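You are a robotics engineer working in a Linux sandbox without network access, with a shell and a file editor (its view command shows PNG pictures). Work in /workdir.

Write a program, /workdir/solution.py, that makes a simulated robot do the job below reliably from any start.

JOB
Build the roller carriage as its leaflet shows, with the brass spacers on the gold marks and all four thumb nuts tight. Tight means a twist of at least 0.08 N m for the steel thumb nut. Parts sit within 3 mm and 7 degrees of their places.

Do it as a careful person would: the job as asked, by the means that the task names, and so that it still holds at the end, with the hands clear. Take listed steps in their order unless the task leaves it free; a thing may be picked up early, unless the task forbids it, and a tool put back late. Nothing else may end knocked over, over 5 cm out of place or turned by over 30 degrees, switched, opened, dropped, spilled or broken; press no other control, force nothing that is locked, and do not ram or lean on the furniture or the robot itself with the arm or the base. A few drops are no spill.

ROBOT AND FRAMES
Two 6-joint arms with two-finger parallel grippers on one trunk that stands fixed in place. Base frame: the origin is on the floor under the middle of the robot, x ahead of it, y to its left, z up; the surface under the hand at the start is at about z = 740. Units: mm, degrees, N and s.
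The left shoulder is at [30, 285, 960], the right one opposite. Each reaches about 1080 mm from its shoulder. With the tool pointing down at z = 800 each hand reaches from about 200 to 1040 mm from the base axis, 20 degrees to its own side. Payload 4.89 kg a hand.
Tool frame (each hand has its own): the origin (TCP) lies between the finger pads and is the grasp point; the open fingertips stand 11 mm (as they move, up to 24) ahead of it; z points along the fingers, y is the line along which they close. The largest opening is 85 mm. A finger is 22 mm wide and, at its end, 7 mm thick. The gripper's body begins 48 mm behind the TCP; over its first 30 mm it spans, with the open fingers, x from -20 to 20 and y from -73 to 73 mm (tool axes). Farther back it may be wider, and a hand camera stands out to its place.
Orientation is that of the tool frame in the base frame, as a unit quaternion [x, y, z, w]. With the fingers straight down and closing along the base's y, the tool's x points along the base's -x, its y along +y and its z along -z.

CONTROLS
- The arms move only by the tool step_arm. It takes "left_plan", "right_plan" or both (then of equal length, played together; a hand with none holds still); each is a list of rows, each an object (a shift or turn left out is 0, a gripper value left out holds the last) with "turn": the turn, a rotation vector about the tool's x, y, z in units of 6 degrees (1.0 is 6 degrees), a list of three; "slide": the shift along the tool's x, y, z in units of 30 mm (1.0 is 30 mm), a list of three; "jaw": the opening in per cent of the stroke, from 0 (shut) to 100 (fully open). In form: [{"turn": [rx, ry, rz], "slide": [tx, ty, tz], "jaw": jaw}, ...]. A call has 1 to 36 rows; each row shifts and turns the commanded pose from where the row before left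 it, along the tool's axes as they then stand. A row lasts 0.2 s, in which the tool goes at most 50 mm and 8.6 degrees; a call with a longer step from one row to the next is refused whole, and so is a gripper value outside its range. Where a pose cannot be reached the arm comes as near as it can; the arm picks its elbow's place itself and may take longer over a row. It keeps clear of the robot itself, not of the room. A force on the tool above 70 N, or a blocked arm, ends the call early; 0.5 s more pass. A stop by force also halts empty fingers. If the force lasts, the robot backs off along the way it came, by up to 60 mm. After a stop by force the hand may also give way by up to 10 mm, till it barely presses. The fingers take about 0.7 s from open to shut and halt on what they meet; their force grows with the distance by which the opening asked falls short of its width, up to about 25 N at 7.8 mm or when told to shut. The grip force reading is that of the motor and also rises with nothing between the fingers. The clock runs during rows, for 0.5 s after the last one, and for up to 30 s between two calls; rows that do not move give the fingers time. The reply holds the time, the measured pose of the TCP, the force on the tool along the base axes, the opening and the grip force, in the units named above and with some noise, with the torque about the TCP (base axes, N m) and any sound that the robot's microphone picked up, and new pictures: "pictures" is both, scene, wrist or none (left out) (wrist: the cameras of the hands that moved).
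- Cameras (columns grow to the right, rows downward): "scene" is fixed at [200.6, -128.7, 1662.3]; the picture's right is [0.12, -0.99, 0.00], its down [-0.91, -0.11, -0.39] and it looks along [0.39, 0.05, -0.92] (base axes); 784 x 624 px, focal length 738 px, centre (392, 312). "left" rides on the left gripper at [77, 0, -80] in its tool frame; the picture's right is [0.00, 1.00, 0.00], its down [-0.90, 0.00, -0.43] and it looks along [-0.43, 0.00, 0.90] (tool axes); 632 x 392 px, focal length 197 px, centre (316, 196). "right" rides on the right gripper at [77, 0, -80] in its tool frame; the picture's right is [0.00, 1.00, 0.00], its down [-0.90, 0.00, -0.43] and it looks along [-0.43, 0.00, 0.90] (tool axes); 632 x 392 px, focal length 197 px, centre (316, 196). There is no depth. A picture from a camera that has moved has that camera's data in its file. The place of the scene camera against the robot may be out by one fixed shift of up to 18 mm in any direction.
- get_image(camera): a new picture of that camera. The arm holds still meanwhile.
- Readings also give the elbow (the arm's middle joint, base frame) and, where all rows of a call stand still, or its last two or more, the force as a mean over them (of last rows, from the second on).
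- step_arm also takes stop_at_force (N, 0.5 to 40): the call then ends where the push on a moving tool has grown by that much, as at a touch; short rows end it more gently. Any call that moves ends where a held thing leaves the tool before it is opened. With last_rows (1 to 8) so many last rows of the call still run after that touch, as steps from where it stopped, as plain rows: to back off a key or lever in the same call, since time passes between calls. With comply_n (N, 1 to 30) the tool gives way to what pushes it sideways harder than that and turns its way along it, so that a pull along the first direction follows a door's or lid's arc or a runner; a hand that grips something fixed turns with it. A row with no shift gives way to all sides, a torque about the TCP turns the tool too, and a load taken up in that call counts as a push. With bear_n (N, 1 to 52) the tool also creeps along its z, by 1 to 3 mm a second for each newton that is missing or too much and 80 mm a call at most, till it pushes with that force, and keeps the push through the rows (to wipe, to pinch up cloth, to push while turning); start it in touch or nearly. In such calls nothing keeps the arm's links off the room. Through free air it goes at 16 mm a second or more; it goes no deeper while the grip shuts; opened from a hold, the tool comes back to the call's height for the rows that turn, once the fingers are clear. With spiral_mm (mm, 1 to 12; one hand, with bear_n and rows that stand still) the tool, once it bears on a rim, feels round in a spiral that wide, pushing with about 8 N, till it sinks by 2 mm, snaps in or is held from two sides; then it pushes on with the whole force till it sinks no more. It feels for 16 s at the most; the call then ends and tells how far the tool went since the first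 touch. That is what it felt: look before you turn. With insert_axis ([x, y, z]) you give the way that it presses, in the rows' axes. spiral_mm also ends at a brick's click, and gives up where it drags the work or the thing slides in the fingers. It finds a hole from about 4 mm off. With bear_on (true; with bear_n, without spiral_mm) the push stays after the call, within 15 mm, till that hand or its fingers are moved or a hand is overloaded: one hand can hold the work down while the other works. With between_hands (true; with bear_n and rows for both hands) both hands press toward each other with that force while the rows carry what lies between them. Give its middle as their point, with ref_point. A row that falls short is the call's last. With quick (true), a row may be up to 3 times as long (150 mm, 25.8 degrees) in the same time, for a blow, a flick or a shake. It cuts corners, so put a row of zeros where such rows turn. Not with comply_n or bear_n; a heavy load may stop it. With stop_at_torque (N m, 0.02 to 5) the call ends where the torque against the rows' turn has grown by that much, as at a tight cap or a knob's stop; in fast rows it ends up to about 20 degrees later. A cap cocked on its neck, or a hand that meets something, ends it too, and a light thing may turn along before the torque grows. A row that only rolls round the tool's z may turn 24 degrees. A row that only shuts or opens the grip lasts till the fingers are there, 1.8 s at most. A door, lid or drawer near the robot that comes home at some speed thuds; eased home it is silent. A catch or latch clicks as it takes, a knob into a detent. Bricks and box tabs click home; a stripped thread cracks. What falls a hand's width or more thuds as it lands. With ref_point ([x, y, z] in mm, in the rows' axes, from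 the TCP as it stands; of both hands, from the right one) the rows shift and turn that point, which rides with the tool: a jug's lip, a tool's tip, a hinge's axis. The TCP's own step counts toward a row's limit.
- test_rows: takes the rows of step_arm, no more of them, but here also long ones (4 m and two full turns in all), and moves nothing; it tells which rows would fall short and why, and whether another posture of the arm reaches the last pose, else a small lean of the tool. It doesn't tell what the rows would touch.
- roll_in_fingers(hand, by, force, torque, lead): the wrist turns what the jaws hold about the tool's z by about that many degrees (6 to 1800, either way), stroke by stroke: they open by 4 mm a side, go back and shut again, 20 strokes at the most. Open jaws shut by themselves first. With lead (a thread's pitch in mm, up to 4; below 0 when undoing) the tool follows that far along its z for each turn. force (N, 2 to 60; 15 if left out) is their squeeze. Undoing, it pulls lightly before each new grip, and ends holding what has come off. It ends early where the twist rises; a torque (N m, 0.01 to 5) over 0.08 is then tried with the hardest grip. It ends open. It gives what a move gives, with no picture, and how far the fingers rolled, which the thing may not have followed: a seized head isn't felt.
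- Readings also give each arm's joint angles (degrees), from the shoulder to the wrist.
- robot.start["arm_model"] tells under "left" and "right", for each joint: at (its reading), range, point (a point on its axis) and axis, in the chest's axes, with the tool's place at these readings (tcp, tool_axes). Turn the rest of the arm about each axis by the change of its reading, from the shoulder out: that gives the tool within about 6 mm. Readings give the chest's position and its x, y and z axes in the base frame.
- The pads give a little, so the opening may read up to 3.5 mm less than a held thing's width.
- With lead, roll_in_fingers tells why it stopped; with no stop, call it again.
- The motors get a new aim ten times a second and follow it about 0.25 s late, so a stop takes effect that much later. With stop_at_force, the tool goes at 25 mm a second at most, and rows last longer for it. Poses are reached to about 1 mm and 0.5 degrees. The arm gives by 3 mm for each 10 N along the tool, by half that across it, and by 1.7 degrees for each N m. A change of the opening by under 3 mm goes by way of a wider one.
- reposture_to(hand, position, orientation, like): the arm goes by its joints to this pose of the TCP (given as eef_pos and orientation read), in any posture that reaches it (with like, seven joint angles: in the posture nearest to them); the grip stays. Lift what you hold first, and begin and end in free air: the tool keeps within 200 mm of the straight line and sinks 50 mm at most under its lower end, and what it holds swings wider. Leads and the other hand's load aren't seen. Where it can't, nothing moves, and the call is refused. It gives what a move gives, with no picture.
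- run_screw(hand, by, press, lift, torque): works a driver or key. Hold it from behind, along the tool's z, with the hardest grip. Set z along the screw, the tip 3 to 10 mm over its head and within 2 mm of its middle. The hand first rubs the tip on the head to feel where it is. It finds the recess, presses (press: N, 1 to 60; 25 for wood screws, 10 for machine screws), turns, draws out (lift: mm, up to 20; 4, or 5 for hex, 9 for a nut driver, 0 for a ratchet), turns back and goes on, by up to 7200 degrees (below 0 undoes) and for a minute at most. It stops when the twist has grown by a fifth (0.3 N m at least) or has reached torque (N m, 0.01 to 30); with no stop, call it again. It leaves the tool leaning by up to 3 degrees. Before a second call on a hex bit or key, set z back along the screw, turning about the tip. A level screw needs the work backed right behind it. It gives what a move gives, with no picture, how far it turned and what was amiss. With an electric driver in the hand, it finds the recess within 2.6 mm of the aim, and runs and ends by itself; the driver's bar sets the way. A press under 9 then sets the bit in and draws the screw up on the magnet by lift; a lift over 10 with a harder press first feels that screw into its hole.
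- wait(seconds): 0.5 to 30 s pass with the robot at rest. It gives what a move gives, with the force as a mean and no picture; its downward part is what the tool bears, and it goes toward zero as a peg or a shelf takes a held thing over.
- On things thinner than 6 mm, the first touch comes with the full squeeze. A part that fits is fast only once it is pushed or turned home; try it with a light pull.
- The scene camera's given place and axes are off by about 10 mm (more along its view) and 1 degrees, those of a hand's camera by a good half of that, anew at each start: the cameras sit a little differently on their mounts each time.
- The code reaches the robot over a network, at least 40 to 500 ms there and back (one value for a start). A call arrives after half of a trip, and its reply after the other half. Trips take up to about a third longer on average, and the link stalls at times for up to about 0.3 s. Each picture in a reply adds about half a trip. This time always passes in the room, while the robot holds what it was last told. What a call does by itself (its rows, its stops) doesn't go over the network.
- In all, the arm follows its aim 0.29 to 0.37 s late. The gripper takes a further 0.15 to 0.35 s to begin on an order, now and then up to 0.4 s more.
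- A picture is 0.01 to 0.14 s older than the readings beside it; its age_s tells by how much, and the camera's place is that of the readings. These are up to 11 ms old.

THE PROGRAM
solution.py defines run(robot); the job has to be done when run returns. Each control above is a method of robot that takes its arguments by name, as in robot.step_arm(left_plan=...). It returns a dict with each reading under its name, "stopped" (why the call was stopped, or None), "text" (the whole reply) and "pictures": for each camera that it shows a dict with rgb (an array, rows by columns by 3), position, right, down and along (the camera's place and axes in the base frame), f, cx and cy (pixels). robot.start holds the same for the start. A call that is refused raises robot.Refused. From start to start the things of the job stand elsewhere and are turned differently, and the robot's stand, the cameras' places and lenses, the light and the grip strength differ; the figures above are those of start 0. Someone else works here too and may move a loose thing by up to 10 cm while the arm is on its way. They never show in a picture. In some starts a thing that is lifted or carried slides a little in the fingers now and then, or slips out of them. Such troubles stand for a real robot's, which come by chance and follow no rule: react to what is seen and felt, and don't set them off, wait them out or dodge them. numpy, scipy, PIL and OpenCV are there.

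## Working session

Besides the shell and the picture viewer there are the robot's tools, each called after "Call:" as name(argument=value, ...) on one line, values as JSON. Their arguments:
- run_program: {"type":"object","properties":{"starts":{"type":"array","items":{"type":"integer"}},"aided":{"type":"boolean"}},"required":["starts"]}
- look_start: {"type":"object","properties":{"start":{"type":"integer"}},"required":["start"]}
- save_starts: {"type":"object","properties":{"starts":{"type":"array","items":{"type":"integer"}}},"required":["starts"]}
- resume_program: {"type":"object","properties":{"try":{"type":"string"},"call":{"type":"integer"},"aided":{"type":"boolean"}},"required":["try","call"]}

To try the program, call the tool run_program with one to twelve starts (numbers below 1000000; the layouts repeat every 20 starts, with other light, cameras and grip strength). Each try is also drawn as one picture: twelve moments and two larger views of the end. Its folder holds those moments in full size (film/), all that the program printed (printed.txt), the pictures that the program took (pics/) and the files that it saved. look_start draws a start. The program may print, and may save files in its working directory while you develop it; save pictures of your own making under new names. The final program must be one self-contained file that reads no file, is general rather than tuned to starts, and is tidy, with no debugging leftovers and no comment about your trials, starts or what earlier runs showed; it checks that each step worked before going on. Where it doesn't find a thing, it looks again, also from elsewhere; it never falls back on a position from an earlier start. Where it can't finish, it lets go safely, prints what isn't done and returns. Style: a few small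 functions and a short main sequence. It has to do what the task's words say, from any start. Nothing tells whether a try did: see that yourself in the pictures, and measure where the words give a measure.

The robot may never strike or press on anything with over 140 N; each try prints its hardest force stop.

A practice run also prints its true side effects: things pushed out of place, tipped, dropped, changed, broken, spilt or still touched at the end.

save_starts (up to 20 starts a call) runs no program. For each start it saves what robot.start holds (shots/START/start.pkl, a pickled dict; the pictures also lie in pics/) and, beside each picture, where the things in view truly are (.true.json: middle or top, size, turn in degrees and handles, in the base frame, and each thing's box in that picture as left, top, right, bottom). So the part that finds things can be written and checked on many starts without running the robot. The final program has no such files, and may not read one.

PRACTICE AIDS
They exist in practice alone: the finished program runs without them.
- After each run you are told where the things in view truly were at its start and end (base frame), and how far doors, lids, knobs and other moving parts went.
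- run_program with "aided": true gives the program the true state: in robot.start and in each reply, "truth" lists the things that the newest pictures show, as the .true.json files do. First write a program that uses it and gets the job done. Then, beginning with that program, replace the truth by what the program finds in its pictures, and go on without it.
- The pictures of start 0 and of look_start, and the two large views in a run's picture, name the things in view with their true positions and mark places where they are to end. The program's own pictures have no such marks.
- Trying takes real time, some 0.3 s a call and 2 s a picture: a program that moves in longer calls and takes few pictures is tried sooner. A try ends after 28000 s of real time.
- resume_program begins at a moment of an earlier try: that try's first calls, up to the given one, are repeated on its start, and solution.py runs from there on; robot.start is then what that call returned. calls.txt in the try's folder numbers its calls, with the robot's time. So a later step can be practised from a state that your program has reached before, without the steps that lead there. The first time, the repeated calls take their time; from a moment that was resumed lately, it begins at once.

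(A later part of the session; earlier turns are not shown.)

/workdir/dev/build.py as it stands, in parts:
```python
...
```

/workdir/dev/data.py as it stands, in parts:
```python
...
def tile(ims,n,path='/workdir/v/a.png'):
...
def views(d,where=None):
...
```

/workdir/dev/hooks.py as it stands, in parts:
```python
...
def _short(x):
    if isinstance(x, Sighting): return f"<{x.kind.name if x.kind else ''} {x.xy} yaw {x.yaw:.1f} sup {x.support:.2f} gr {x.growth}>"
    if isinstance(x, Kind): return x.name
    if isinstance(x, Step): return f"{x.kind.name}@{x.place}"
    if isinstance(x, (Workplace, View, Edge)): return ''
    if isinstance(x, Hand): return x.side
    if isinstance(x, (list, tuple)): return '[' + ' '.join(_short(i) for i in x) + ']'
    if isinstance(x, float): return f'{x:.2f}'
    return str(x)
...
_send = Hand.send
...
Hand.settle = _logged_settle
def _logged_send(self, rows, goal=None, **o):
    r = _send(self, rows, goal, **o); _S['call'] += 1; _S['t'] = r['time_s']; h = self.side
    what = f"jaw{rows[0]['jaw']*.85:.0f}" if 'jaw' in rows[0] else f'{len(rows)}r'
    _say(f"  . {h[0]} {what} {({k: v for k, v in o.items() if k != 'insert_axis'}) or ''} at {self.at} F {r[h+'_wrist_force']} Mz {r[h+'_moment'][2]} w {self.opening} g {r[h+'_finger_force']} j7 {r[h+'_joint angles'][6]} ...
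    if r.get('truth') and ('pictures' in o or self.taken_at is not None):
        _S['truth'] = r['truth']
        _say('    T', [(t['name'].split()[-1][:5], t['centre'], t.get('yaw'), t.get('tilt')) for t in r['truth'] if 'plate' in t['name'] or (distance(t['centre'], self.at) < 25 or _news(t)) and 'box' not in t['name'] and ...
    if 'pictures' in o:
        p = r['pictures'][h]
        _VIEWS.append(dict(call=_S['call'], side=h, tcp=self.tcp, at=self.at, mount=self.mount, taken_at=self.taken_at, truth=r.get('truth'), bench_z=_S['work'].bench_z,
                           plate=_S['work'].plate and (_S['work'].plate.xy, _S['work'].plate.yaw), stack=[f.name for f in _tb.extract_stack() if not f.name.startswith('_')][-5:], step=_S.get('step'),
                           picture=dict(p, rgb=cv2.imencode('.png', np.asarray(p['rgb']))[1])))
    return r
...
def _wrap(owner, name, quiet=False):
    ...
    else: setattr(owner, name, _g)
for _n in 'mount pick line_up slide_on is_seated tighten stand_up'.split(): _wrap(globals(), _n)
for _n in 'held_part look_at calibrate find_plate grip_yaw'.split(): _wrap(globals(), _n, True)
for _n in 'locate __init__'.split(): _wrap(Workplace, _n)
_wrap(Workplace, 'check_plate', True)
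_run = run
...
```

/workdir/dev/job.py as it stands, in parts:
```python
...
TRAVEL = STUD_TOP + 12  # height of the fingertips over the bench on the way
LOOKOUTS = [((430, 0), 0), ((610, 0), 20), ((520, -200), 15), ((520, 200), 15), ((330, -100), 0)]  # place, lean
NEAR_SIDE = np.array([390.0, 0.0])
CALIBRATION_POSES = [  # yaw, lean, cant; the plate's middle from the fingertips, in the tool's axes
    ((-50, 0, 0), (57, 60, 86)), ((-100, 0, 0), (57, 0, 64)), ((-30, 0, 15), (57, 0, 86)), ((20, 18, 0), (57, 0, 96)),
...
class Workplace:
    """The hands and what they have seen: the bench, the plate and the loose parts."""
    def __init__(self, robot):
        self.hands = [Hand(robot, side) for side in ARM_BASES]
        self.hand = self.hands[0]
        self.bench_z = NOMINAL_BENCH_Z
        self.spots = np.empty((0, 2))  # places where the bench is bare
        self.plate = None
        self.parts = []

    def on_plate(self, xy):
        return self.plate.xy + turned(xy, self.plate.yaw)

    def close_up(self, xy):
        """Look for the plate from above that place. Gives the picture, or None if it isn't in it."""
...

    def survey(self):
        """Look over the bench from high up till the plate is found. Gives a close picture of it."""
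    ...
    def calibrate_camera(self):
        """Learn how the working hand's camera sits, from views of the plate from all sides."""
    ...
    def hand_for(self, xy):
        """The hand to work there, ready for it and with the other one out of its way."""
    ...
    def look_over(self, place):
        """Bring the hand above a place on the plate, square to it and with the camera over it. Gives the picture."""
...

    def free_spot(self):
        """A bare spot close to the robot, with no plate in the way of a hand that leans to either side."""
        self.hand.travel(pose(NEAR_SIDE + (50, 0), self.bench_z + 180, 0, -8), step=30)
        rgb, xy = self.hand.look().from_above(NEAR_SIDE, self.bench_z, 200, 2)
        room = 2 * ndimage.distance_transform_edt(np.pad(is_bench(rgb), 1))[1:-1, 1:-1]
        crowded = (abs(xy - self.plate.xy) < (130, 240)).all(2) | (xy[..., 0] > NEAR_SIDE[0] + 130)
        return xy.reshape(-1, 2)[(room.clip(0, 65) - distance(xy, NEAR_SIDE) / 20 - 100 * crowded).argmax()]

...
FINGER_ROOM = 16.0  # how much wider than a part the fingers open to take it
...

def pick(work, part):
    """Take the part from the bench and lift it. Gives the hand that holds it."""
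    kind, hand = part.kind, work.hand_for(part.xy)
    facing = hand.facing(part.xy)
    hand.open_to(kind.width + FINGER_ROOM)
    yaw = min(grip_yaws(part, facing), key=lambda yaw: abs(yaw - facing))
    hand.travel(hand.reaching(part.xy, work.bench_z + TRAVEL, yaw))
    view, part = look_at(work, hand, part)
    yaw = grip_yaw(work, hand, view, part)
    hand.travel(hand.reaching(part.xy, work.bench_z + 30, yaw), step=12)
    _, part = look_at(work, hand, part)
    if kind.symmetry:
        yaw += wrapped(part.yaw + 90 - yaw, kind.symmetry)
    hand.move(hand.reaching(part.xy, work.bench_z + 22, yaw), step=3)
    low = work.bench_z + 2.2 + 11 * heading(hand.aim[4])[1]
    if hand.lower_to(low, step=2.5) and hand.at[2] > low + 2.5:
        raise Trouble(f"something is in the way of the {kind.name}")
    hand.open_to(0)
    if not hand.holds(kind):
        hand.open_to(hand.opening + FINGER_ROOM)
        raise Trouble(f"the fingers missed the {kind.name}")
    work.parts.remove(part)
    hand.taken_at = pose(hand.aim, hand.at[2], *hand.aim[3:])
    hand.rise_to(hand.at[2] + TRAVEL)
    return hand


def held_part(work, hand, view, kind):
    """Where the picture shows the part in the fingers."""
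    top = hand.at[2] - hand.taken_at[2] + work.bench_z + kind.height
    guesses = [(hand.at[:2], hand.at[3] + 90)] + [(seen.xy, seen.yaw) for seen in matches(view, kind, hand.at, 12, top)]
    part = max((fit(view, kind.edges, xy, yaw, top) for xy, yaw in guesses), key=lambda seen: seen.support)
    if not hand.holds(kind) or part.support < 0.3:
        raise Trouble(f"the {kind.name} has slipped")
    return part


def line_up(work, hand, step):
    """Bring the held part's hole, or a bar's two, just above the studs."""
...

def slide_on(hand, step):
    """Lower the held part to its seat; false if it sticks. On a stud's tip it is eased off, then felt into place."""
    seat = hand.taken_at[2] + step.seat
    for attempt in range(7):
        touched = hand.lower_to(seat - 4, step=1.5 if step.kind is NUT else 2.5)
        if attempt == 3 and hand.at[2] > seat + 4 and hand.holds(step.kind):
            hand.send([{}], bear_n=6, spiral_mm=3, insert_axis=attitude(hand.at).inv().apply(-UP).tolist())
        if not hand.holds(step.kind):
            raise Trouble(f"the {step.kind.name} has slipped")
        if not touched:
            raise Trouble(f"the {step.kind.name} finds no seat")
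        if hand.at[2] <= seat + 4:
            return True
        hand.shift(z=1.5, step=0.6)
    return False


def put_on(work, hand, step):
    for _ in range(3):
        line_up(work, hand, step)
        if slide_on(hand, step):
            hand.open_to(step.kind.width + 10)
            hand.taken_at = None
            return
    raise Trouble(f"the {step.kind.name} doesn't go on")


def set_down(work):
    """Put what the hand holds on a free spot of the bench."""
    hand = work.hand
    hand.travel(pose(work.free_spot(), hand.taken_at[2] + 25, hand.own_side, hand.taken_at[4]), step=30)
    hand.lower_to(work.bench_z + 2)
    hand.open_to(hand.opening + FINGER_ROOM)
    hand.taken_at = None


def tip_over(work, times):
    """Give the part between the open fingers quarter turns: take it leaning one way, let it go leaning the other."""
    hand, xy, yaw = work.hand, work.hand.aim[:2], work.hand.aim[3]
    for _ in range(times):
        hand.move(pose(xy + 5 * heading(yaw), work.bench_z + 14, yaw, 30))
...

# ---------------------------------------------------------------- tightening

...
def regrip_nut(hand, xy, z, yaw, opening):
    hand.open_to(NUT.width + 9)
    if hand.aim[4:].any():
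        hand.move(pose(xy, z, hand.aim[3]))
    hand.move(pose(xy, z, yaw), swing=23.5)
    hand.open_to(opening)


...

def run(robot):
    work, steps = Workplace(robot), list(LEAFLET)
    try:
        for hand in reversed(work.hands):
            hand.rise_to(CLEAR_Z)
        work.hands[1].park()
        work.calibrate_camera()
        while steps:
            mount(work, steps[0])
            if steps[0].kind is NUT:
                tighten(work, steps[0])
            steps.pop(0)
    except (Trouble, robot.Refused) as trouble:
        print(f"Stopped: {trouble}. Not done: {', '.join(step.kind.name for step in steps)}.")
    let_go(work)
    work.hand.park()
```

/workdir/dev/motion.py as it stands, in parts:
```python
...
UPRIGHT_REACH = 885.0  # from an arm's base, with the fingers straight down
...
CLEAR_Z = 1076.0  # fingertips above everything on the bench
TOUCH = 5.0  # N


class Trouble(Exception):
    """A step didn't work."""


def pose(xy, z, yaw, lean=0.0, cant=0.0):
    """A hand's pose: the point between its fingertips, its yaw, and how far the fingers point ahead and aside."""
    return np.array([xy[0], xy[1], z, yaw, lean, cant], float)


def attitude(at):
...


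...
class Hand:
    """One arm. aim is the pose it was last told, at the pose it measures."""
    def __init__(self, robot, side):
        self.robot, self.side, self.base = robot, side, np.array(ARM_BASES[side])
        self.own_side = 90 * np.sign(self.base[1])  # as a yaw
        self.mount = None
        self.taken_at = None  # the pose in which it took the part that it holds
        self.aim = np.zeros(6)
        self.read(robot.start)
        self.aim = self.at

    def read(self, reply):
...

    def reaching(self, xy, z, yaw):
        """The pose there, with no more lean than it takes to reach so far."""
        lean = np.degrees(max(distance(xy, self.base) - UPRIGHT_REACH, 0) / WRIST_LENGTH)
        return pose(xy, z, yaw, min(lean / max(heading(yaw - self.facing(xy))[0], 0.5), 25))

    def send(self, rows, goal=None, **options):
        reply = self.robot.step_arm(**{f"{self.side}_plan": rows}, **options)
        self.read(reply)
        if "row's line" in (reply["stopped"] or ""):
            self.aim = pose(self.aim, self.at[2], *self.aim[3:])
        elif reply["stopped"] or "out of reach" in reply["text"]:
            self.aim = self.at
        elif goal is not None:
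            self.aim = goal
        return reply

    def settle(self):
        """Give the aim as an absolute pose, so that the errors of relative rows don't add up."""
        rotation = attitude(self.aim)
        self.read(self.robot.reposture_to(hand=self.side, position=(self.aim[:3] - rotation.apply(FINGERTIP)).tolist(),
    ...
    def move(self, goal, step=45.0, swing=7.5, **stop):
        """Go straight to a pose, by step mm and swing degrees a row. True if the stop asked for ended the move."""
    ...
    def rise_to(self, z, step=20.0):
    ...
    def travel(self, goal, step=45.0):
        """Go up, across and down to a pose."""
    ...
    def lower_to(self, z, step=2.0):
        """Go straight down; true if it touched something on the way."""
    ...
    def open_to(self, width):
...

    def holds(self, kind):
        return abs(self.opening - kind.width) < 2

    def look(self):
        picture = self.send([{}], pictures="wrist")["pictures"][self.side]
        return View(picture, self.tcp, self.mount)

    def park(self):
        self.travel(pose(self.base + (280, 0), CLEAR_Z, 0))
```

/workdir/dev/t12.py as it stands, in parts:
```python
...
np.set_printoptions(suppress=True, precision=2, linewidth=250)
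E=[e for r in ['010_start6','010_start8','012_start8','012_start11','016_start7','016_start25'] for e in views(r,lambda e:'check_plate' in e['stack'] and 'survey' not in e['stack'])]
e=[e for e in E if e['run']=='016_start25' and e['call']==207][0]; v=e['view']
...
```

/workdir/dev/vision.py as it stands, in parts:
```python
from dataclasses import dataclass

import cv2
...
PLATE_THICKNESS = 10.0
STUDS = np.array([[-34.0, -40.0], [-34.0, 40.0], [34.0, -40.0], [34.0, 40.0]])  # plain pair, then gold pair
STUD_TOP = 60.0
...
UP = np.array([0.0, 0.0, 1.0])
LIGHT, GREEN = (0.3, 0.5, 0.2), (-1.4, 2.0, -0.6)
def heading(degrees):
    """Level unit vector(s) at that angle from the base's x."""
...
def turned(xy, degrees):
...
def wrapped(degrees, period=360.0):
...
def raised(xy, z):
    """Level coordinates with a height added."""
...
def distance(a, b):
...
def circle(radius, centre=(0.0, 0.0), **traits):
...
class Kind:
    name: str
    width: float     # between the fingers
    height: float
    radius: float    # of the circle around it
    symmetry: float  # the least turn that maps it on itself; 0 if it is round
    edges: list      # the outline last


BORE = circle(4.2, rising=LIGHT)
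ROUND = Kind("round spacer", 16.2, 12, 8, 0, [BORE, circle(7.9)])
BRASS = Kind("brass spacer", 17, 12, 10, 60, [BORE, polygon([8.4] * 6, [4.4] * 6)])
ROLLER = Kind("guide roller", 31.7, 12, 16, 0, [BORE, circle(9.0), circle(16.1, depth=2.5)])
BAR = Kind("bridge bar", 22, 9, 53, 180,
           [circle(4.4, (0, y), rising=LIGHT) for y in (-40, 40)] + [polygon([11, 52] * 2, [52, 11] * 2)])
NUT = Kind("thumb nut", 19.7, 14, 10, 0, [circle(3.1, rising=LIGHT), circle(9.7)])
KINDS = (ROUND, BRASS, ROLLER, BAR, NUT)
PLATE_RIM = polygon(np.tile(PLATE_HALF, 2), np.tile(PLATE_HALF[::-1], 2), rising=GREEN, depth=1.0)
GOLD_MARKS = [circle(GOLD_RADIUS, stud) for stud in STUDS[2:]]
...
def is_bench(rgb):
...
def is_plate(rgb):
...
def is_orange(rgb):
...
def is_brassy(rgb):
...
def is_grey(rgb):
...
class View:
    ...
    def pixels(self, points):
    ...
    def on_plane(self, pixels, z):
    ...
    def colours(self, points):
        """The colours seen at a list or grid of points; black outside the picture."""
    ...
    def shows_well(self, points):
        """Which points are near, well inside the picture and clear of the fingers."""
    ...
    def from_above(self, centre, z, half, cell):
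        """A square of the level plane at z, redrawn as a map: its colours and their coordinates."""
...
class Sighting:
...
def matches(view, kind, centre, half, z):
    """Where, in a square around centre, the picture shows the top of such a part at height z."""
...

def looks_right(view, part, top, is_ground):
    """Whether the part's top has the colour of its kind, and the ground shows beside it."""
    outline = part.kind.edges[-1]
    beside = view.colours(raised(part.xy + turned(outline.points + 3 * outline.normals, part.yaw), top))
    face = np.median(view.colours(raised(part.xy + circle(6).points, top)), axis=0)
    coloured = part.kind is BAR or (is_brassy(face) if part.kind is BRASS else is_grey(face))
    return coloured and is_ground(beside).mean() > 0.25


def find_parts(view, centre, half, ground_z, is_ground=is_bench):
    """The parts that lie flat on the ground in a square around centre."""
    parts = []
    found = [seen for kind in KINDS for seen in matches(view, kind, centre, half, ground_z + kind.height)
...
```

View /workdir/runs/018_start15/film.png

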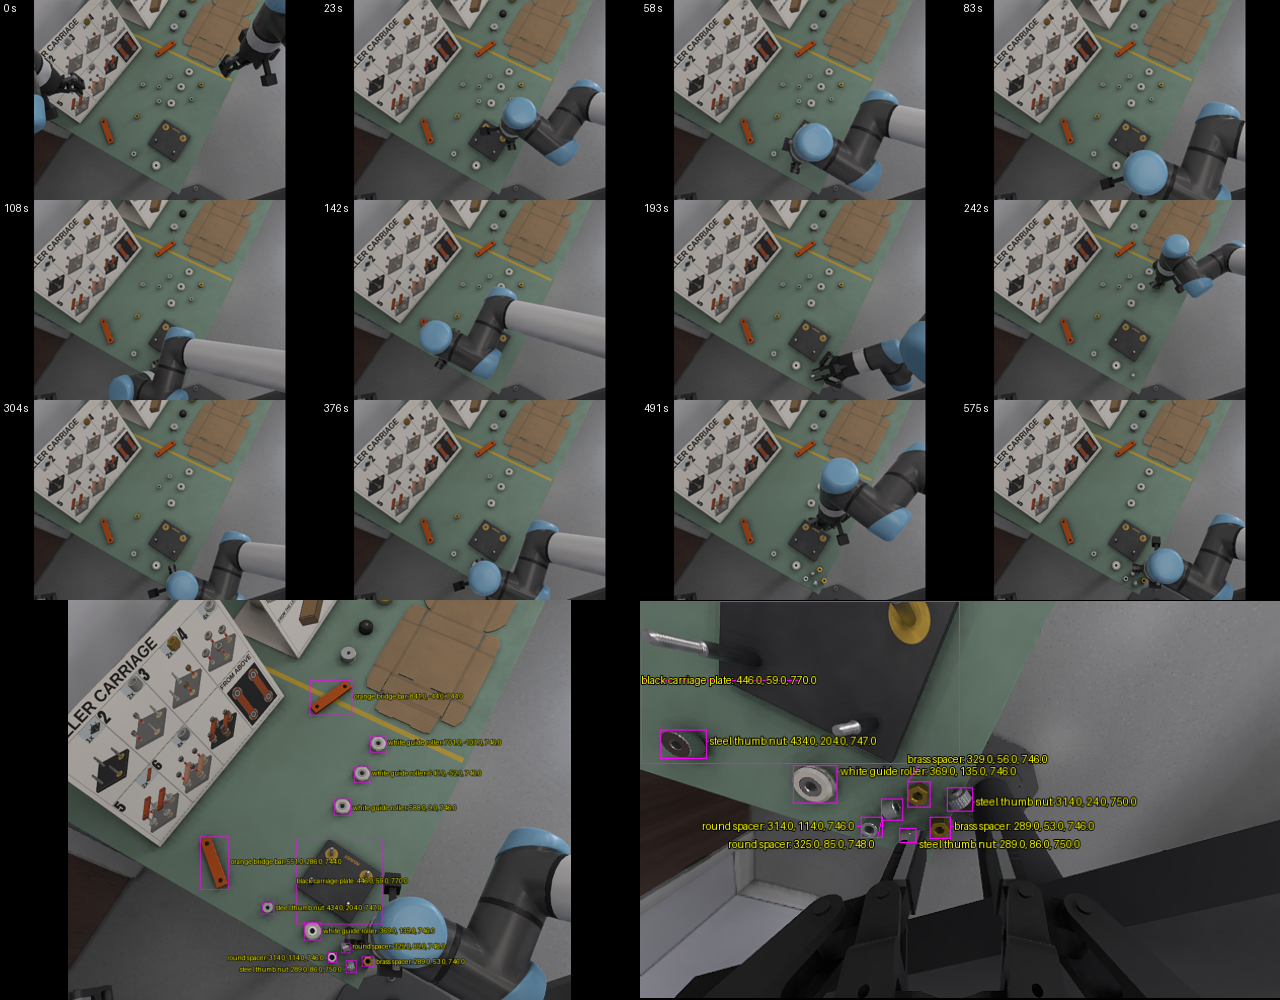

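```bash
cd /workdir && cat > dev/t10.py <<'E'
from data import *; from vision import *
ims=[]
for r in ('018_start7','018_start15'):
  for e in views(r,lambda e:e['step'] and e['stack'][-2]=='run'):
    v=e['view']; n=[t for t in e['truth'] if e['step'][0] in t['name']]; n=min(n,key=lambda t:distance(t['centre'],e['step'][1]))
    if not (n['tilt']==90 or n['tilt']==180 and 'nut' in n['name']) or e['step'][2]==3: continue
    u=v.pixels(np.array(n['centre'],float)).round().astype(int)
    c=cv2.getRectSubPix(v.rgb,(56,56),tuple(map(float,u))); ims.append(cv2.resize(c,(168,168),interpolation=cv2.INTER_CUBIC)*1.2)
tile(ims,10)
E
python3 dev/t10.py
```

```text
(no output)
```

View /workdir/v/a.png

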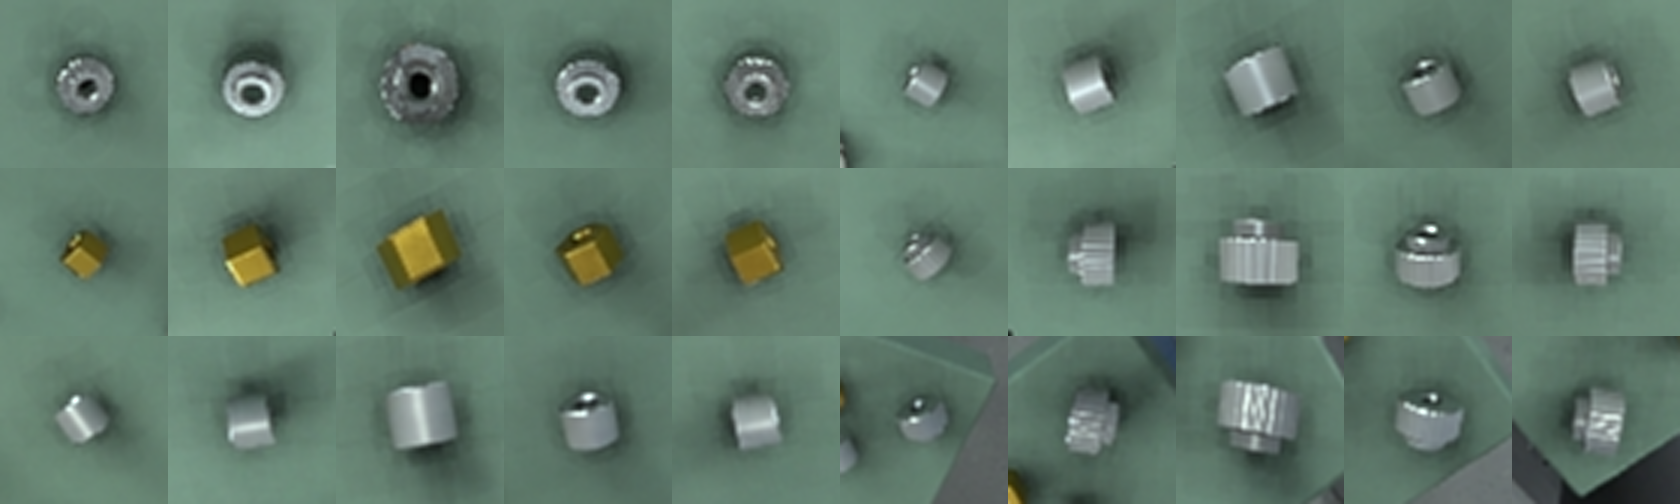

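```bash
cd /workdir && cp dev/job.py dev/job_v1.py && cp dev/motion.py dev/motion_v1.py && grep -h -B7 "left the tool" runs/018_start*/log.txt | grep " \. r" | sed 's/ F \[[^]]*\]//; s/ j7 [-0-9.]*//; s/ Mz [-0-9.]*//; s/ [0-9]*s rt[0-9]*//; s/  */ /g' | cut -c1-100 | tail -12
python3 - <<'E'
p='dev/vision.py'; s=open(p).read()
s=s.replace("from dataclasses import dataclass\n","from dataclasses import dataclass, replace\n")
s=s.replace("""    edges: list      # the outline last
""","""    edges: list      # the outline last
    turns: int = 0   # quarter turns that it takes to stand it up
""")
s=s.replace("KINDS = (ROUND, BRASS, ROLLER, BAR, NUT)\n","""UPTURNED_NUT = replace(NUT, edges=[circle(3.3, rising=LIGHT), circle(5.8), circle(9.7, depth=4.5)], turns=2)
KINDS = (ROUND, BRASS, ROLLER, BAR, NUT, UPTURNED_NUT)
""")
s=s.replace("def looks_right(view, part, top, is_ground):","def looks_right(view, part, top):").replace("and the ground shows beside it","and the bench shows beside it").replace("is_ground(beside)","is_bench(beside)")
old=s[s.index("def find_parts("):]
new='''def find_parts(view, centre, half, bench_z):
    """The parts that lie flat on the bench in a square around centre."""
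    parts = []
    found = [seen for kind in KINDS for seen in matches(view, kind, centre, half, bench_z + kind.height)
             if seen.support > 0.55 and looks_right(view, seen, bench_z + kind.height)]
    for seen in sorted(found, key=lambda seen: -seen.support):
        if all(distance(seen.xy, part.xy) > 14 for part in parts):
            parts.append(seen)
    return parts


@dataclass
class Solid:
    """Something that stands on the bench: its outline and how high it reaches."""
    outline: Edge
    xy: np.ndarray
    yaw: float
    height: float

    def covers(self, xy):
        limits = (self.outline.points * self.outline.normals).sum(1)
        return (turned(xy - self.xy, -self.yaw) @ self.outline.normals.T < limits).all(-1)

    def silhouette(self, view, bench_z, margin):
        rim = self.xy + turned(self.outline.points + margin * self.outline.normals, self.yaw)
        corners = view.pixels(np.vstack([raised(rim, bench_z + min(self.height, 10)), raised(rim, bench_z + self.height)]))
        hull = cv2.convexHull(corners.clip(-9999, 9999).round().astype(np.int32))
        return cv2.fillConvexPoly(np.zeros(view.rgb.shape[:2], np.uint8), hull, 1) > 0


def find_strays(view, kind, plate, known, bench_z):
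    """Patches with the colour and size of such a part in any position, which the known solids don't account for."""
    free = np.ones(view.rgb.shape[:2], bool)
    for solid in known:
        if (solid.outline is BAR.edges[-1]) == (kind is BAR):
            free &= ~solid.silhouette(view, bench_z, 1.5)
    light = view.rgb @ LIGHT
    black = light[plate.silhouette(view, bench_z, -3) & free & is_plate(view.rgb)]
    grey = is_grey(view.rgb) & (light > 1.3 * (np.percentile(black, 80) if len(black) else 45))
    coloured = {BAR: is_orange(view.rgb), BRASS: is_brassy(view.rgb)}.get(kind, grey)
    patches, _ = ndimage.label(ndimage.binary_opening(ndimage.binary_fill_holes(coloured & free), iterations=2))
    strays = []
    for rows, columns in ndimage.value_indices(patches, ignore_value=0).values():
        spread = view.on_plane(np.column_stack([columns, rows]), bench_z + 10)
        xy, sides, yaw = cv2.minAreaRect(spread.astype(np.float32))
        middle = raised(xy, bench_z + 10)
        slant = np.linalg.norm(view.eye - middle) / (view.eye - middle)[2]
        longest = (1.05 * np.hypot(2 * kind.radius, kind.height) + 1) * slant * (1.25 if kind is BAR else 1)
        if view.shows_well(middle) and min(sides) > 8 and 1.2 * kind.radius < max(sides) < longest:
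            yaw += 90 * ((sides[0] < sides[1]) != (kind is BAR))
            strays.append(Sighting(middle[:2], yaw, 0, np.sort(sides), kind))
    return strays
'''
s=s.replace(old,new); open(p,'w').write(s)

p='dev/motion.py'; s=open(p).read()
s=s.replace("""        self.own_side = 90 * np.sign(self.base[1])  # as a yaw
""","")
s=s.replace("TOUCH = 5.0  # N\n","TOUCH = 5.0  # N\nFINGER_ROOM = 16.0  # how much wider than a part the fingers open to take it\nEMPTY = 9.0  # fingers closer than this hold no part\n")
s=s.replace('''class Trouble(Exception):
    """A step didn't work."""
''','''class Trouble(Exception):
    """A step didn't work, but may do so when it is begun anew."""


class Failure(Exception):
    """The job can't be finished."""
''')
s=s.replace("""        self.aim = np.zeros(6)
        self.read(robot.start)""","""        self.lost_along = None  # the way on which it has just lost one
        self.read(robot.start)""")
s=s.replace("""            self.aim = goal
        return reply
""","""            self.aim = goal
        if self.taken_at is not None and self.opening < EMPTY:
            self.lost_along, self.taken_at = np.linspace(self.taken_at[:2], self.at[:2], 12), None
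            raise Trouble("the part has slipped out of the fingers")
        return reply
""")
s=s.replace('''    def reaching(self''','''    def homeward(self, xy):
        """A yaw there that heads past the robot on this arm's side, with the camera on the far side."""
        return self.facing(xy) + 135 * np.sign(self.base[1])

    def reaching(self''')
s=s.replace('''    def holds(self, kind):
        return abs(self.opening - kind.width) < 2
''','''    def holds(self, kind):
        """Whether the opening is that of such a part; one that lay awry may be held in any direction."""
        if kind in KINDS:
            return -2 < self.opening - kind.width < 3
        return EMPTY < self.opening < np.hypot(kind.width, kind.height) + 3

    def grip(self, kind):
        self.open_to(0)
        if not self.holds(kind):
            self.release()
            raise Trouble(f"the fingers missed the {kind.name}")
        self.taken_at = pose(self.aim, self.at[2], *self.aim[3:])

    def release(self, room=FINGER_ROOM):
        self.taken_at = None
        self.open_to(self.opening + room)
''')
open(p,'w').write(s)

p='dev/job.py'; s=open(p).read()
s=s.replace("NEAR_SIDE = np.array([390.0, 0.0])\n","CAMERA_OFFSET = 77.0\n")
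s=s.replace("""        self.parts = []

""","""        self.parts = []
        self.mounted = []  # steps of the leaflet
        self.trails = {}  # for each kind of part, the places where one may have been lost

""",1)
old=s[s.index("    def free_spot("):s.index("# ---------------------------------------------------------------- tightening")]
new='''    def solids(self):
        """The plate, then all that is known to be on it and around it."""
        plate = self.plate
        return ([Solid(outline, plate.xy, plate.yaw, PLATE_THICKNESS) for outline in [PLATE_RIM] + GOLD_MARKS]
                + [Solid(circle(4, stud), plate.xy, plate.yaw, STUD_TOP) for stud in STUDS]
                + [Solid(step.kind.edges[-1], self.on_plate(step.place), plate.yaw, step.seat + step.kind.height)
                   for step in self.mounted]
                + [Solid(part.kind.edges[-1], part.xy, part.yaw, part.kind.height) for part in self.parts])

    def heights(self, xy):
        return np.max([solid.height * solid.covers(xy) for solid in self.solids()], axis=0)

    def note_parts(self, view, centre, half):
        seen = find_parts(view, centre, half, self.bench_z)
        self.parts = seen + [old for old in self.parts if all(distance(old.xy, new.xy) > 14 for new in seen)]
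        return seen

    def note_trail(self, kind, places):
        self.trails[kind] = [*self.trails.get(kind, []), *places]

    def off_trail(self, kind, xy):
        return np.min([distance(xy, place) for place in self.trails.get(kind, [self.plate.xy])], axis=0)

    def strays(self, view, kind):
        """What may be a lost part in the picture. Only the small ones roll far."""
        plate, *known = self.solids()
        return [stray for stray in find_strays(view, kind, plate, known, self.bench_z)
                if self.off_trail(kind, stray.xy) < (90 if kind in (ROLLER, BAR) else 400)]

    def examine(self, view, kind):
        """Look straight down on what may be a lost part in the picture. Gives the first that lies awry, or None."""
        for guess in self.strays(view, kind) if kind in self.trails else []:
            hand = self.hand_for(guess.xy)
            yaw = hand.homeward(guess.xy)
            hand.travel(pose(guess.xy + CAMERA_OFFSET * heading(yaw), self.bench_z + TRAVEL + 15, yaw))
            close = hand.look()
            self.note_parts(close, guess.xy, 100)
            for stray in self.strays(close, kind):
                if distance(stray.xy, guess.xy) < 20:
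                    toppled = kind is not BAR and not self.heights(stray.xy + circle(kind.radius).points).any()
                    return replace(stray, kind=replace(kind, symmetry=180, turns=int(toppled)))

    def stray_on_plate(self, kind):
        return self.examine(self.close_up(self.plate.xy) or self.survey(), kind)

    def search(self, kind, askew):
        """Pictures of the whole bench, beginning where such a part is most likely to be."""
        spots = self.spots[distance(self.spots, self.plate.xy) < 520]
        while len(spots):
            spot = spots[self.off_trail(kind, spots).argmin()]
            hand = self.hand if distance(spot, self.hand.base) < UPRIGHT_REACH + 60 else self.hand_for(spot)
            hand.travel(hand.reaching(spot, self.bench_z + 136, hand.facing(spot) + askew) + pose((0, 0), 0, 0, 8))
            view = hand.look()
            yield view
            spots = spots[(distance(spots, spot) > 45) & ~view.shows_well(raised(spots, self.bench_z))]
        yield self.close_up(self.plate.xy) or self.survey()

    def locate(self, kind):
        """A loose part of that kind, in whatever position. If none is known, the bench is searched twice over."""
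        views = (view for askew in (0, 40) for view in self.search(kind, askew))
        while not (known := [part for part in self.parts if part.kind.name == kind.name]):
            if not (view := next(views, None)):
                raise Failure(f"no {kind.name} is to be seen")
            self.note_parts(view, view.eye, 260)
            if stray := self.examine(view, kind):
                return stray
        return max(known, key=lambda part: part.support)


# ---------------------------------------------------------------- taking parts from the bench

def grip_pose(work, hand, view, part):
    """The yaw, and the shift along the fingers' width, that leave the most room for the hand around the part."""
    kind, facing, ground = part.kind, hand.facing(part.xy), ground_under(work, part)
    tips = [(x, side * (kind.width / 2 + y), 2) for x in range(-12, 13, 4) for y in range(7, 22, 3) for side in (-1, 1)]
    knuckles = [(x, side * (kind.width / 2 + y), 36) for x in range(-20, 21, 5) for y in range(5, 46, 5)
                for side in (-1, 1)]
    line_of_sight = [(-x, y, STUD_TOP) for x in (45, 60) for y in (-15, 0, 15)]
    underside = np.array(knuckles + tips + line_of_sight)
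    options = np.array([(facing + wrapped(part.yaw + turn - facing, 180), shift)
                        for turn in range(0, 180, 10) for shift in (0, -3, 3, -6, 6)])
    places = np.array([part.xy + turned(underside[:, :2] + (shift, 0), yaw) for yaw, shift in options])
    heights, (yaws, shifts) = work.heights(places), options.T
    unknown = (heights == 0) & ~is_bench(view.colours(raised(places, work.bench_z)))
    askew = abs(wrapped(part.yaw + 90 - yaws, kind.symmetry or 10))
    cost = ((heights > ground + underside[:, 2]).sum(1) / 10 + unknown[:, len(knuckles):].mean(1) + abs(shifts) / 100
            + (askew if kind is BAR else 0.4 * (askew > 1))
            + abs(yaws - facing) / (900 if distance(part.xy, hand.base) < UPRIGHT_REACH else 100))
    return options[cost.argmin()]


def ground_under(work, part):
    return 0 if part.kind in KINDS else np.median(work.heights(part.xy + circle(5).points))


def look_at(work, hand, part):
    """See the part afresh from where the hand is. Gives the picture and the new sighting."""
    view = hand.look()
    work.parts.remove(part)
    for seen in work.note_parts(view, part.xy, 120):
        if seen.kind is part.kind and distance(seen.xy, part.xy) < 8:
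            return view, seen
    raise Trouble(f"the {part.kind.name} isn't as it was seen before")


def take(work, hand, part, yaw, shift):
    """Bring the open fingers down round the part and grip it."""
    ground = work.bench_z + ground_under(work, part)
    hand.travel(hand.reaching(part.xy + shift * heading(yaw), min(hand.aim[2], ground + 22), yaw), step=3)
    low = ground + 2.2 + 11 * heading(hand.aim[4])[1]
    if hand.lower_to(low, step=2.5) and hand.at[2] > low + 2.5 and part.kind in KINDS:
        raise Trouble(f"something is in the way of the {part.kind.name}")
    hand.grip(part.kind)


def pick(work, hand, part):
    """Grip a part that lies flat on the bench. Gives a picture of its surroundings."""
    facing = hand.facing(part.xy)
    yaw = facing + wrapped(part.yaw + 90 - facing, part.kind.symmetry or 10)
    hand.travel(hand.reaching(part.xy, work.bench_z + TRAVEL, yaw))
    view, part = look_at(work, hand, part)
    yaw, shift = grip_pose(work, hand, view, part)
    hand.travel(hand.reaching(part.xy + shift * heading(yaw), work.bench_z + 30, yaw), step=12)
    _, closer = look_at(work, hand, part)
    yaw += wrapped(closer.yaw - part.yaw, 60) if part.kind.symmetry else 0
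    hand.move(hand.reaching(closer.xy + shift * heading(yaw), work.bench_z + 22, yaw), step=3)
    low = work.bench_z + 2.2 + 11 * heading(hand.aim[4])[1]
    if hand.lower_to(low, step=2.5) and hand.at[2] > low + 2.5:
        raise Trouble(f"something is in the way of the {part.kind.name}")
    work.parts.remove(closer)
    hand.grip(part.kind)
    return view


def pick_stray(work, hand, part):
    """Grip a part that lies awry, as deep down as the fingers get. Gives a picture of its surroundings."""
    view = hand.look()
    yaw, shift = grip_pose(work, hand, view, part)
    hand.travel(hand.reaching(part.xy + shift * heading(yaw), work.bench_z + TRAVEL, yaw))
    hand.settle()
    if hand.lower_to(work.bench_z + ground_under(work, part) + 2, step=3):
        hand.shift(z=1)
    hand.grip(part.kind)
    return view


def free_spot(work, hand, view, part):
    """A bare spot near the part, far from the bench's edges, where the plate isn't in the way of a leaning hand."""
    rgb, xy = view.from_above(part.xy, work.bench_z, 240, 3)
    room = 3 * ndimage.distance_transform_edt(np.pad(is_bench(rgb), 1))[1:-1:3, 1:-1:3].ravel()
    xy = xy[::3, ::3].reshape(-1, 2)
    inland = (distance(xy[:, None], work.spots) < 150).sum(1)
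    plate = np.array([turned(work.plate.xy - spot, -hand.homeward(spot)) for spot in xy])
    unfit = (abs(plate) < (250, 135)).all(1) * part.kind.turns + (abs(distance(xy, hand.base) - 650) > 220)
    return xy[(2 * room.clip(0, part.kind.radius + 32) + inland - distance(xy, part.xy) / 10 - 50 * unfit).argmax()]


def tip_over(work, hand, kind):
    """Give the part between the open fingers quarter turns: take it leaning one way, let it go leaning the other."""
    xy, yaw = hand.aim[:2], hand.aim[3]
    for _ in range(kind.turns):
        hand.move(pose(xy + 5 * heading(yaw), work.bench_z + 14, yaw, 30))
        hand.lower_to(work.bench_z + 7.5, step=1.5)
        hand.grip(kind)
        hand.shift(z=12, step=6)
        hand.move(pose(xy, hand.aim[2], yaw, -60), swing=5)
        hand.lower_to(work.bench_z + 11, step=1.5)
        hand.release(FINGER_ROOM + 14)
        xy = xy - 3 * heading(yaw)
    hand.move(pose(xy, work.bench_z + TRAVEL, yaw))


def rescue(work, hand, part):
    """Move a part that lies awry to a free spot and stand it up there."""
    view = (pick if part.kind in KINDS else pick_stray)(work, hand, part)
    spot = free_spot(work, hand, view, part)
    hand.rise_to(work.bench_z + TRAVEL)
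    hand.travel(pose(spot, work.bench_z + 35, hand.homeward(spot), hand.aim[4]), step=30)
    hand.lower_to(work.bench_z + 2)
    hand.release()
    tip_over(work, hand, part.kind)
    return spot


def fetch(work, kind, stray):
    """Take up a part of that kind, the right way up, once the stray one (if any) is on the bench again."""
    for _ in range(6):
        part, stray = stray or work.locate(kind), None
        hand = work.hand_for(part.xy)
        hand.open_to(kind.width + FINGER_ROOM)
        if part.kind is kind:
            pick(work, hand, part)
            return hand.rise_to(hand.at[2] + TRAVEL)
        print(f"Putting a fallen {kind.name} right.")
        work.note_trail(kind, [rescue(work, hand, part)])
    raise Trouble(f"the {kind.name} doesn't stand up")


# ---------------------------------------------------------------- putting parts on

@dataclass
class Step:
    kind: Kind
    place: np.ndarray  # in the plate's axes
    seat: float        # height of the part's underside over the bench


LEAFLET = ([Step(ROUND, stud, 10) for stud in STUDS[:2]] + [Step(BRASS, stud, 10) for stud in STUDS[2:]]
           + [Step(ROLLER, stud, 22) for stud in STUDS] + [Step(BAR, stud * (1, 0), 34) for stud in STUDS[::2]]
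           + [Step(NUT, stud, 49) for stud in STUDS])


'''+s[s.index("def held_part("):s.index("def slide_on(")]+'''def slide_on(hand, step):
    """Lower the held part to its seat; false if it sticks. On a stud's tip it is eased off, then felt into place."""
    seat = hand.taken_at[2] + step.seat
    for attempt in range(7):
        if not (hand.lower_to(seat - 4.5, step=1.5) if step.kind is NUT else hand.lower_to(seat - 7, step=2.5)):
            raise Trouble(f"the {step.kind.name} finds no seat")
        if attempt == 3 and hand.at[2] > seat + 5:
            hand.send([{}], bear_n=6, spiral_mm=3, insert_axis=attitude(hand.at).inv().apply(-UP).tolist())
        if hand.at[2] <= seat + 5:
            return True
        hand.shift(z=1.5, step=0.6)
    return False


def is_seated(work, step):
    """Feel whether a part that got away over its place has landed in it."""
    hand = work.hand_for(work.on_plate(step.place))
    hand.open_to(step.kind.width + 10)
    work.look_over(step.place)
    if hand.lower_to(work.bench_z + step.seat + 3, step=3):
        return False
    hand.open_to(0)
    seated = hand.holds(step.kind)
    hand.release(10)
    return seated


def mount(work, step):
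    """Fetch a part and put it in its place. If one has just been lost, the plate is checked for it first."""
    lost_along, work.hand.lost_along, stray = work.hand.lost_along, None, None
    if lost_along is not None:
        work.note_trail(step.kind, lost_along)
        stray = work.stray_on_plate(step.kind)
        if not stray and distance(lost_along[-1], work.on_plate(step.place)) < 40 and is_seated(work, step):
            return
        let_go(work)
    fetch(work, step.kind, stray)
    for _ in range(2):
        line_up(work, work.hand, step)
        if slide_on(work.hand, step):
            return work.hand.release(10)
    raise Trouble(f"the {step.kind.name} doesn't go on")


def let_go(work):
    """Lift the working hand off the work, after it has put what it still holds back where that was."""
    hand, back = work.hand, work.hand.taken_at
    hand.rise_to(work.bench_z + TRAVEL, step=12)
    if back is not None:
        hand.travel(pose(back, back[2] + 25, *back[3:]), step=30)
        hand.lower_to(back[2], step=3)
        hand.release()
        hand.rise_to(work.bench_z + TRAVEL)


'''
new=new.replace(new[new.index("def take("):new.index("def pick(")],"")
s=s.replace(old,new)
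s=s.replace("""    hand.open_to(NUT.width + 9)
    let_go(work)
    if resisted""","""    hand.open_to(NUT.width + 9)
    if resisted""")
s=s[:s.index("def run(robot)")]+'''# ---------------------------------------------------------------- the job

def insist(action, work, step, tries):
    for _ in range(tries):
        try:
            let_go(work)
            return action(work, step)
        except Trouble as trouble:
            print(f"Trying again: {trouble}.")
    raise Failure(f"{tries} tries with the {step.kind.name} were in vain")


def withdraw(work):
    with suppress(Trouble):
        let_go(work)
    with suppress(Trouble):
        work.hand.park()


def run(robot):
    work, steps = Workplace(robot), list(LEAFLET)
    try:
        for hand in reversed(work.hands):
            hand.rise_to(CLEAR_Z)
        work.hands[1].park()
        work.calibrate_camera()
        while steps:
            insist(mount, work, steps[0], tries=12)
            work.mounted.append(steps[0])
            if steps[0].kind is NUT:
                insist(tighten, work, steps[0], tries=3)
            steps.pop(0)
    except (Trouble, Failure, robot.Refused) as reason:
        print(f"Stopped: {reason}. Not done: {', '.join(step.kind.name for step in steps)}.")
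    withdraw(work)
'''
open(p,'w').write(s)
p='dev/vision.py'; s=open(p).read(); open(p,'w').write("from contextlib import suppress\n"+s)
p='dev/hooks.py'; s=open(p).read()
s=s.replace("tighten stand_up'","tighten pick_stray rescue tip_over'").replace("find_plate grip_yaw'","find_plate grip_pose free_spot'").replace("_wrap(Workplace, 'check_plate', True)","for _n in 'check_plate examine strays'.split(): _wrap(Workplace, _n, True)")
s=s.replace("{x.kind.name if x.kind else ''}","{x.kind.name + '*' * x.kind.turns if x.kind else ''}")
s=s.replace("""def _logged_send(self, rows, goal=None, **o):
    r = _send(self, rows, goal, **o);""","""_read = Hand.read
def _logged_read(self, r): _S['reply'] = r; _read(self, r)
Hand.read = _logged_read
def _logged_send(self, rows, goal=None, **o):
    try: return _send(self, rows, goal, **o)
    finally: _log_send(self, rows, o)
def _log_send(self, rows, o):
    r = _S['reply'];""")
s=s.replace("step=_S.get('step'),","step=_S.get('step'), mounted=len(_S['work'].mounted), parts=[(KINDS.index(p.kind), p.xy, p.yaw) for p in _S['work'].parts],")
open(p,'w').write(s)
E
python3 dev/build.py hooks x_notight
cat > dev/t14.py <<'E'
# upright vs upturned nut
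from data import *; from vision import *; import vision
np.set_printoptions(suppress=True, precision=2, linewidth=220)
S=[]
for r in ['012_start8','018_start7','018_start15','017_start10','017_start17','017_start19','016_start25','017_start22']:
    for e in views(r,lambda e:e['mount'] is not None and e['taken_at'] is None and e['truth']):
        for t in e['truth']:
            c=np.array(t['centre'],float)
            if 'nut' in t['name'] and t['centre'][2]==747 and e['view'].shows_well(c) or 'nut' in t['name'] and t['centre'][2]==747 and distance(c,e['at'])<5: S.append((e['view'],c,t['tilt'],distance(c,e['at'])<5,e['bench_z']))
import random; random.seed(1); S=[s for s in S if s[2] or s[3] or random.random()<.25]
def sc(k,s): return max([m.support for m in matches(s[0],k,s[1],6,s[4]+14)]+[0])
A=np.array([sc(NUT,s) for s in S]); up=np.array([s[2]>90 for s in S]); close=np.array([s[3] for s in S])
for b,c,d in [(3.3,5.8,4.5),(3.3,5.8,5),(3.3,5.8,6),(3.3,5.8,4),(3.1,6,5),(3.5,6,5)]:
    K=replace(NUT,edges=[circle(b,rising=LIGHT),circle(c),circle(9.7,depth=d)]); B=np.array([sc(K,s) for s in S])
    G=np.median([m.growth for s in S if s[2] for m in matches(s[0],K,s[1],6,s[4]+14)],0)
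    print(b,c,d,G,'upturned: sup',np.percentile(B[up],[0,20,50]),'margin close',np.sort((B-A)[up&close])[:3],'far',np.sort((B-A)[up&~close])[:3],'| upright close',np.sort((A-B)[~up&close])[:3],'far',np.sort((A-B)[~up&~close])[:3])
print(up.sum(),(up&close).sum(),len(S))
E
python3 dev/t14.py
```

```text
[251] . r jaw0 at [316.26 30.57 747.68 -89.99 29.82 0.34] w 19.8 g 24.2 
[252] . r 3r at [316.36 30.97 760.18 -89.99 29.82 0.34] w 19.8 g 23.3 
[253] . r 19r at [315.55 36.43 759.67 -90.06 -60.2 -0.06] w 19.8 g 24.5 
[254] . r 6r {'stop_at_force': 5.0} at [315.66 36.62 751.46 -90.2 -60.16 0.02] w 19.8 g 23.8 
[255] . r jaw44 at [315.66 36.62 751.46 -90.2 -60.16 0.02] w 44.1 g 0.0 
[256] . r 13r at [316.14 35.29 755.56 -89.93 29.74 -0.07] w 44.1 g 0.5 
[257] . r 5r {'stop_at_force': 5.0} at [316.14 35.29 755.56 -89.93 29.74 -0.07] w 44.1 g 0.2 row 4 (
[258] . r jaw0 at [316.39 34.32 755.25 -90.09 29.66 -0.02] w 0.0 g 18.4 row 1 (right hand): the held
[201] . r jaw0 at [580.94 214.33 741.6 50.05 0.15 -0.31] w 16.1 g 37.3 
[202] . r 4r at [581.64 213.63 813.1 50.05 0.15 -0.31] w 16.1 g 36.9 
[203] . r 4r at [581.34 212.93 919.7 50.05 0.15 -0.31] w 0.0 g 1.2 heard: thud
[204] . r 9r at [578.23 207.43 918.6 48.52 -0.22 -0.35] w 0.0 g 29.3 row 2 (right hand): the held th
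unused: []
1080 lines
3.3 5.8 4.5 [0.09 0.28 0.05] upturned: sup [0.43 0.59 0.67] margin close [-0.24 -0.11 -0.1 ] far [-0.07 -0.06 -0.04] | upright close [0.32 0.33 0.35] far [0.16 0.19 0.26]
3.3 5.8 5 [0.1  0.34 0.1 ] upturned: sup [0.44 0.56 0.64] margin close [-0.23 -0.15 -0.14] far [-0.07 -0.06 -0.05] | upright close [0.3  0.31 0.34] far [0.16 0.24 0.26]
3.3 5.8 6 [0.07 0.37 0.04] upturned: sup [0.48 0.52 0.57] margin close [-0.21 -0.21 -0.2 ] far [-0.12 -0.09 -0.07] | upright close [0.31 0.34 0.36] far [0.16 0.22 0.28]
3.3 5.8 4 [0.11 0.23 0.09] upturned: sup [0.38 0.6  0.68] margin close [-0.29 -0.1  -0.08] far [-0.06 -0.05 -0.04] | upright close [0.32 0.32 0.35] far [0.15 0.19 0.26]
3.1 6 5 [0.21 0.12 0.07] upturned: sup [0.44 0.55 0.64] margin close [-0.29 -0.2  -0.16] far [-0.07 -0.06 -0.05] | upright close [0.31 0.35 0.35] far [0.2  0.22 0.29]
3.5 6 5 [0.02 0.17 0.12] upturned: sup [0.47 0.56 0.64] margin close [-0.26 -0.2  -0.14] far [-0.08 -0.05 -0.05] | upright close [0.32 0.33 0.35] far [0.21 0.24 0.3 ]
16 9 102
```

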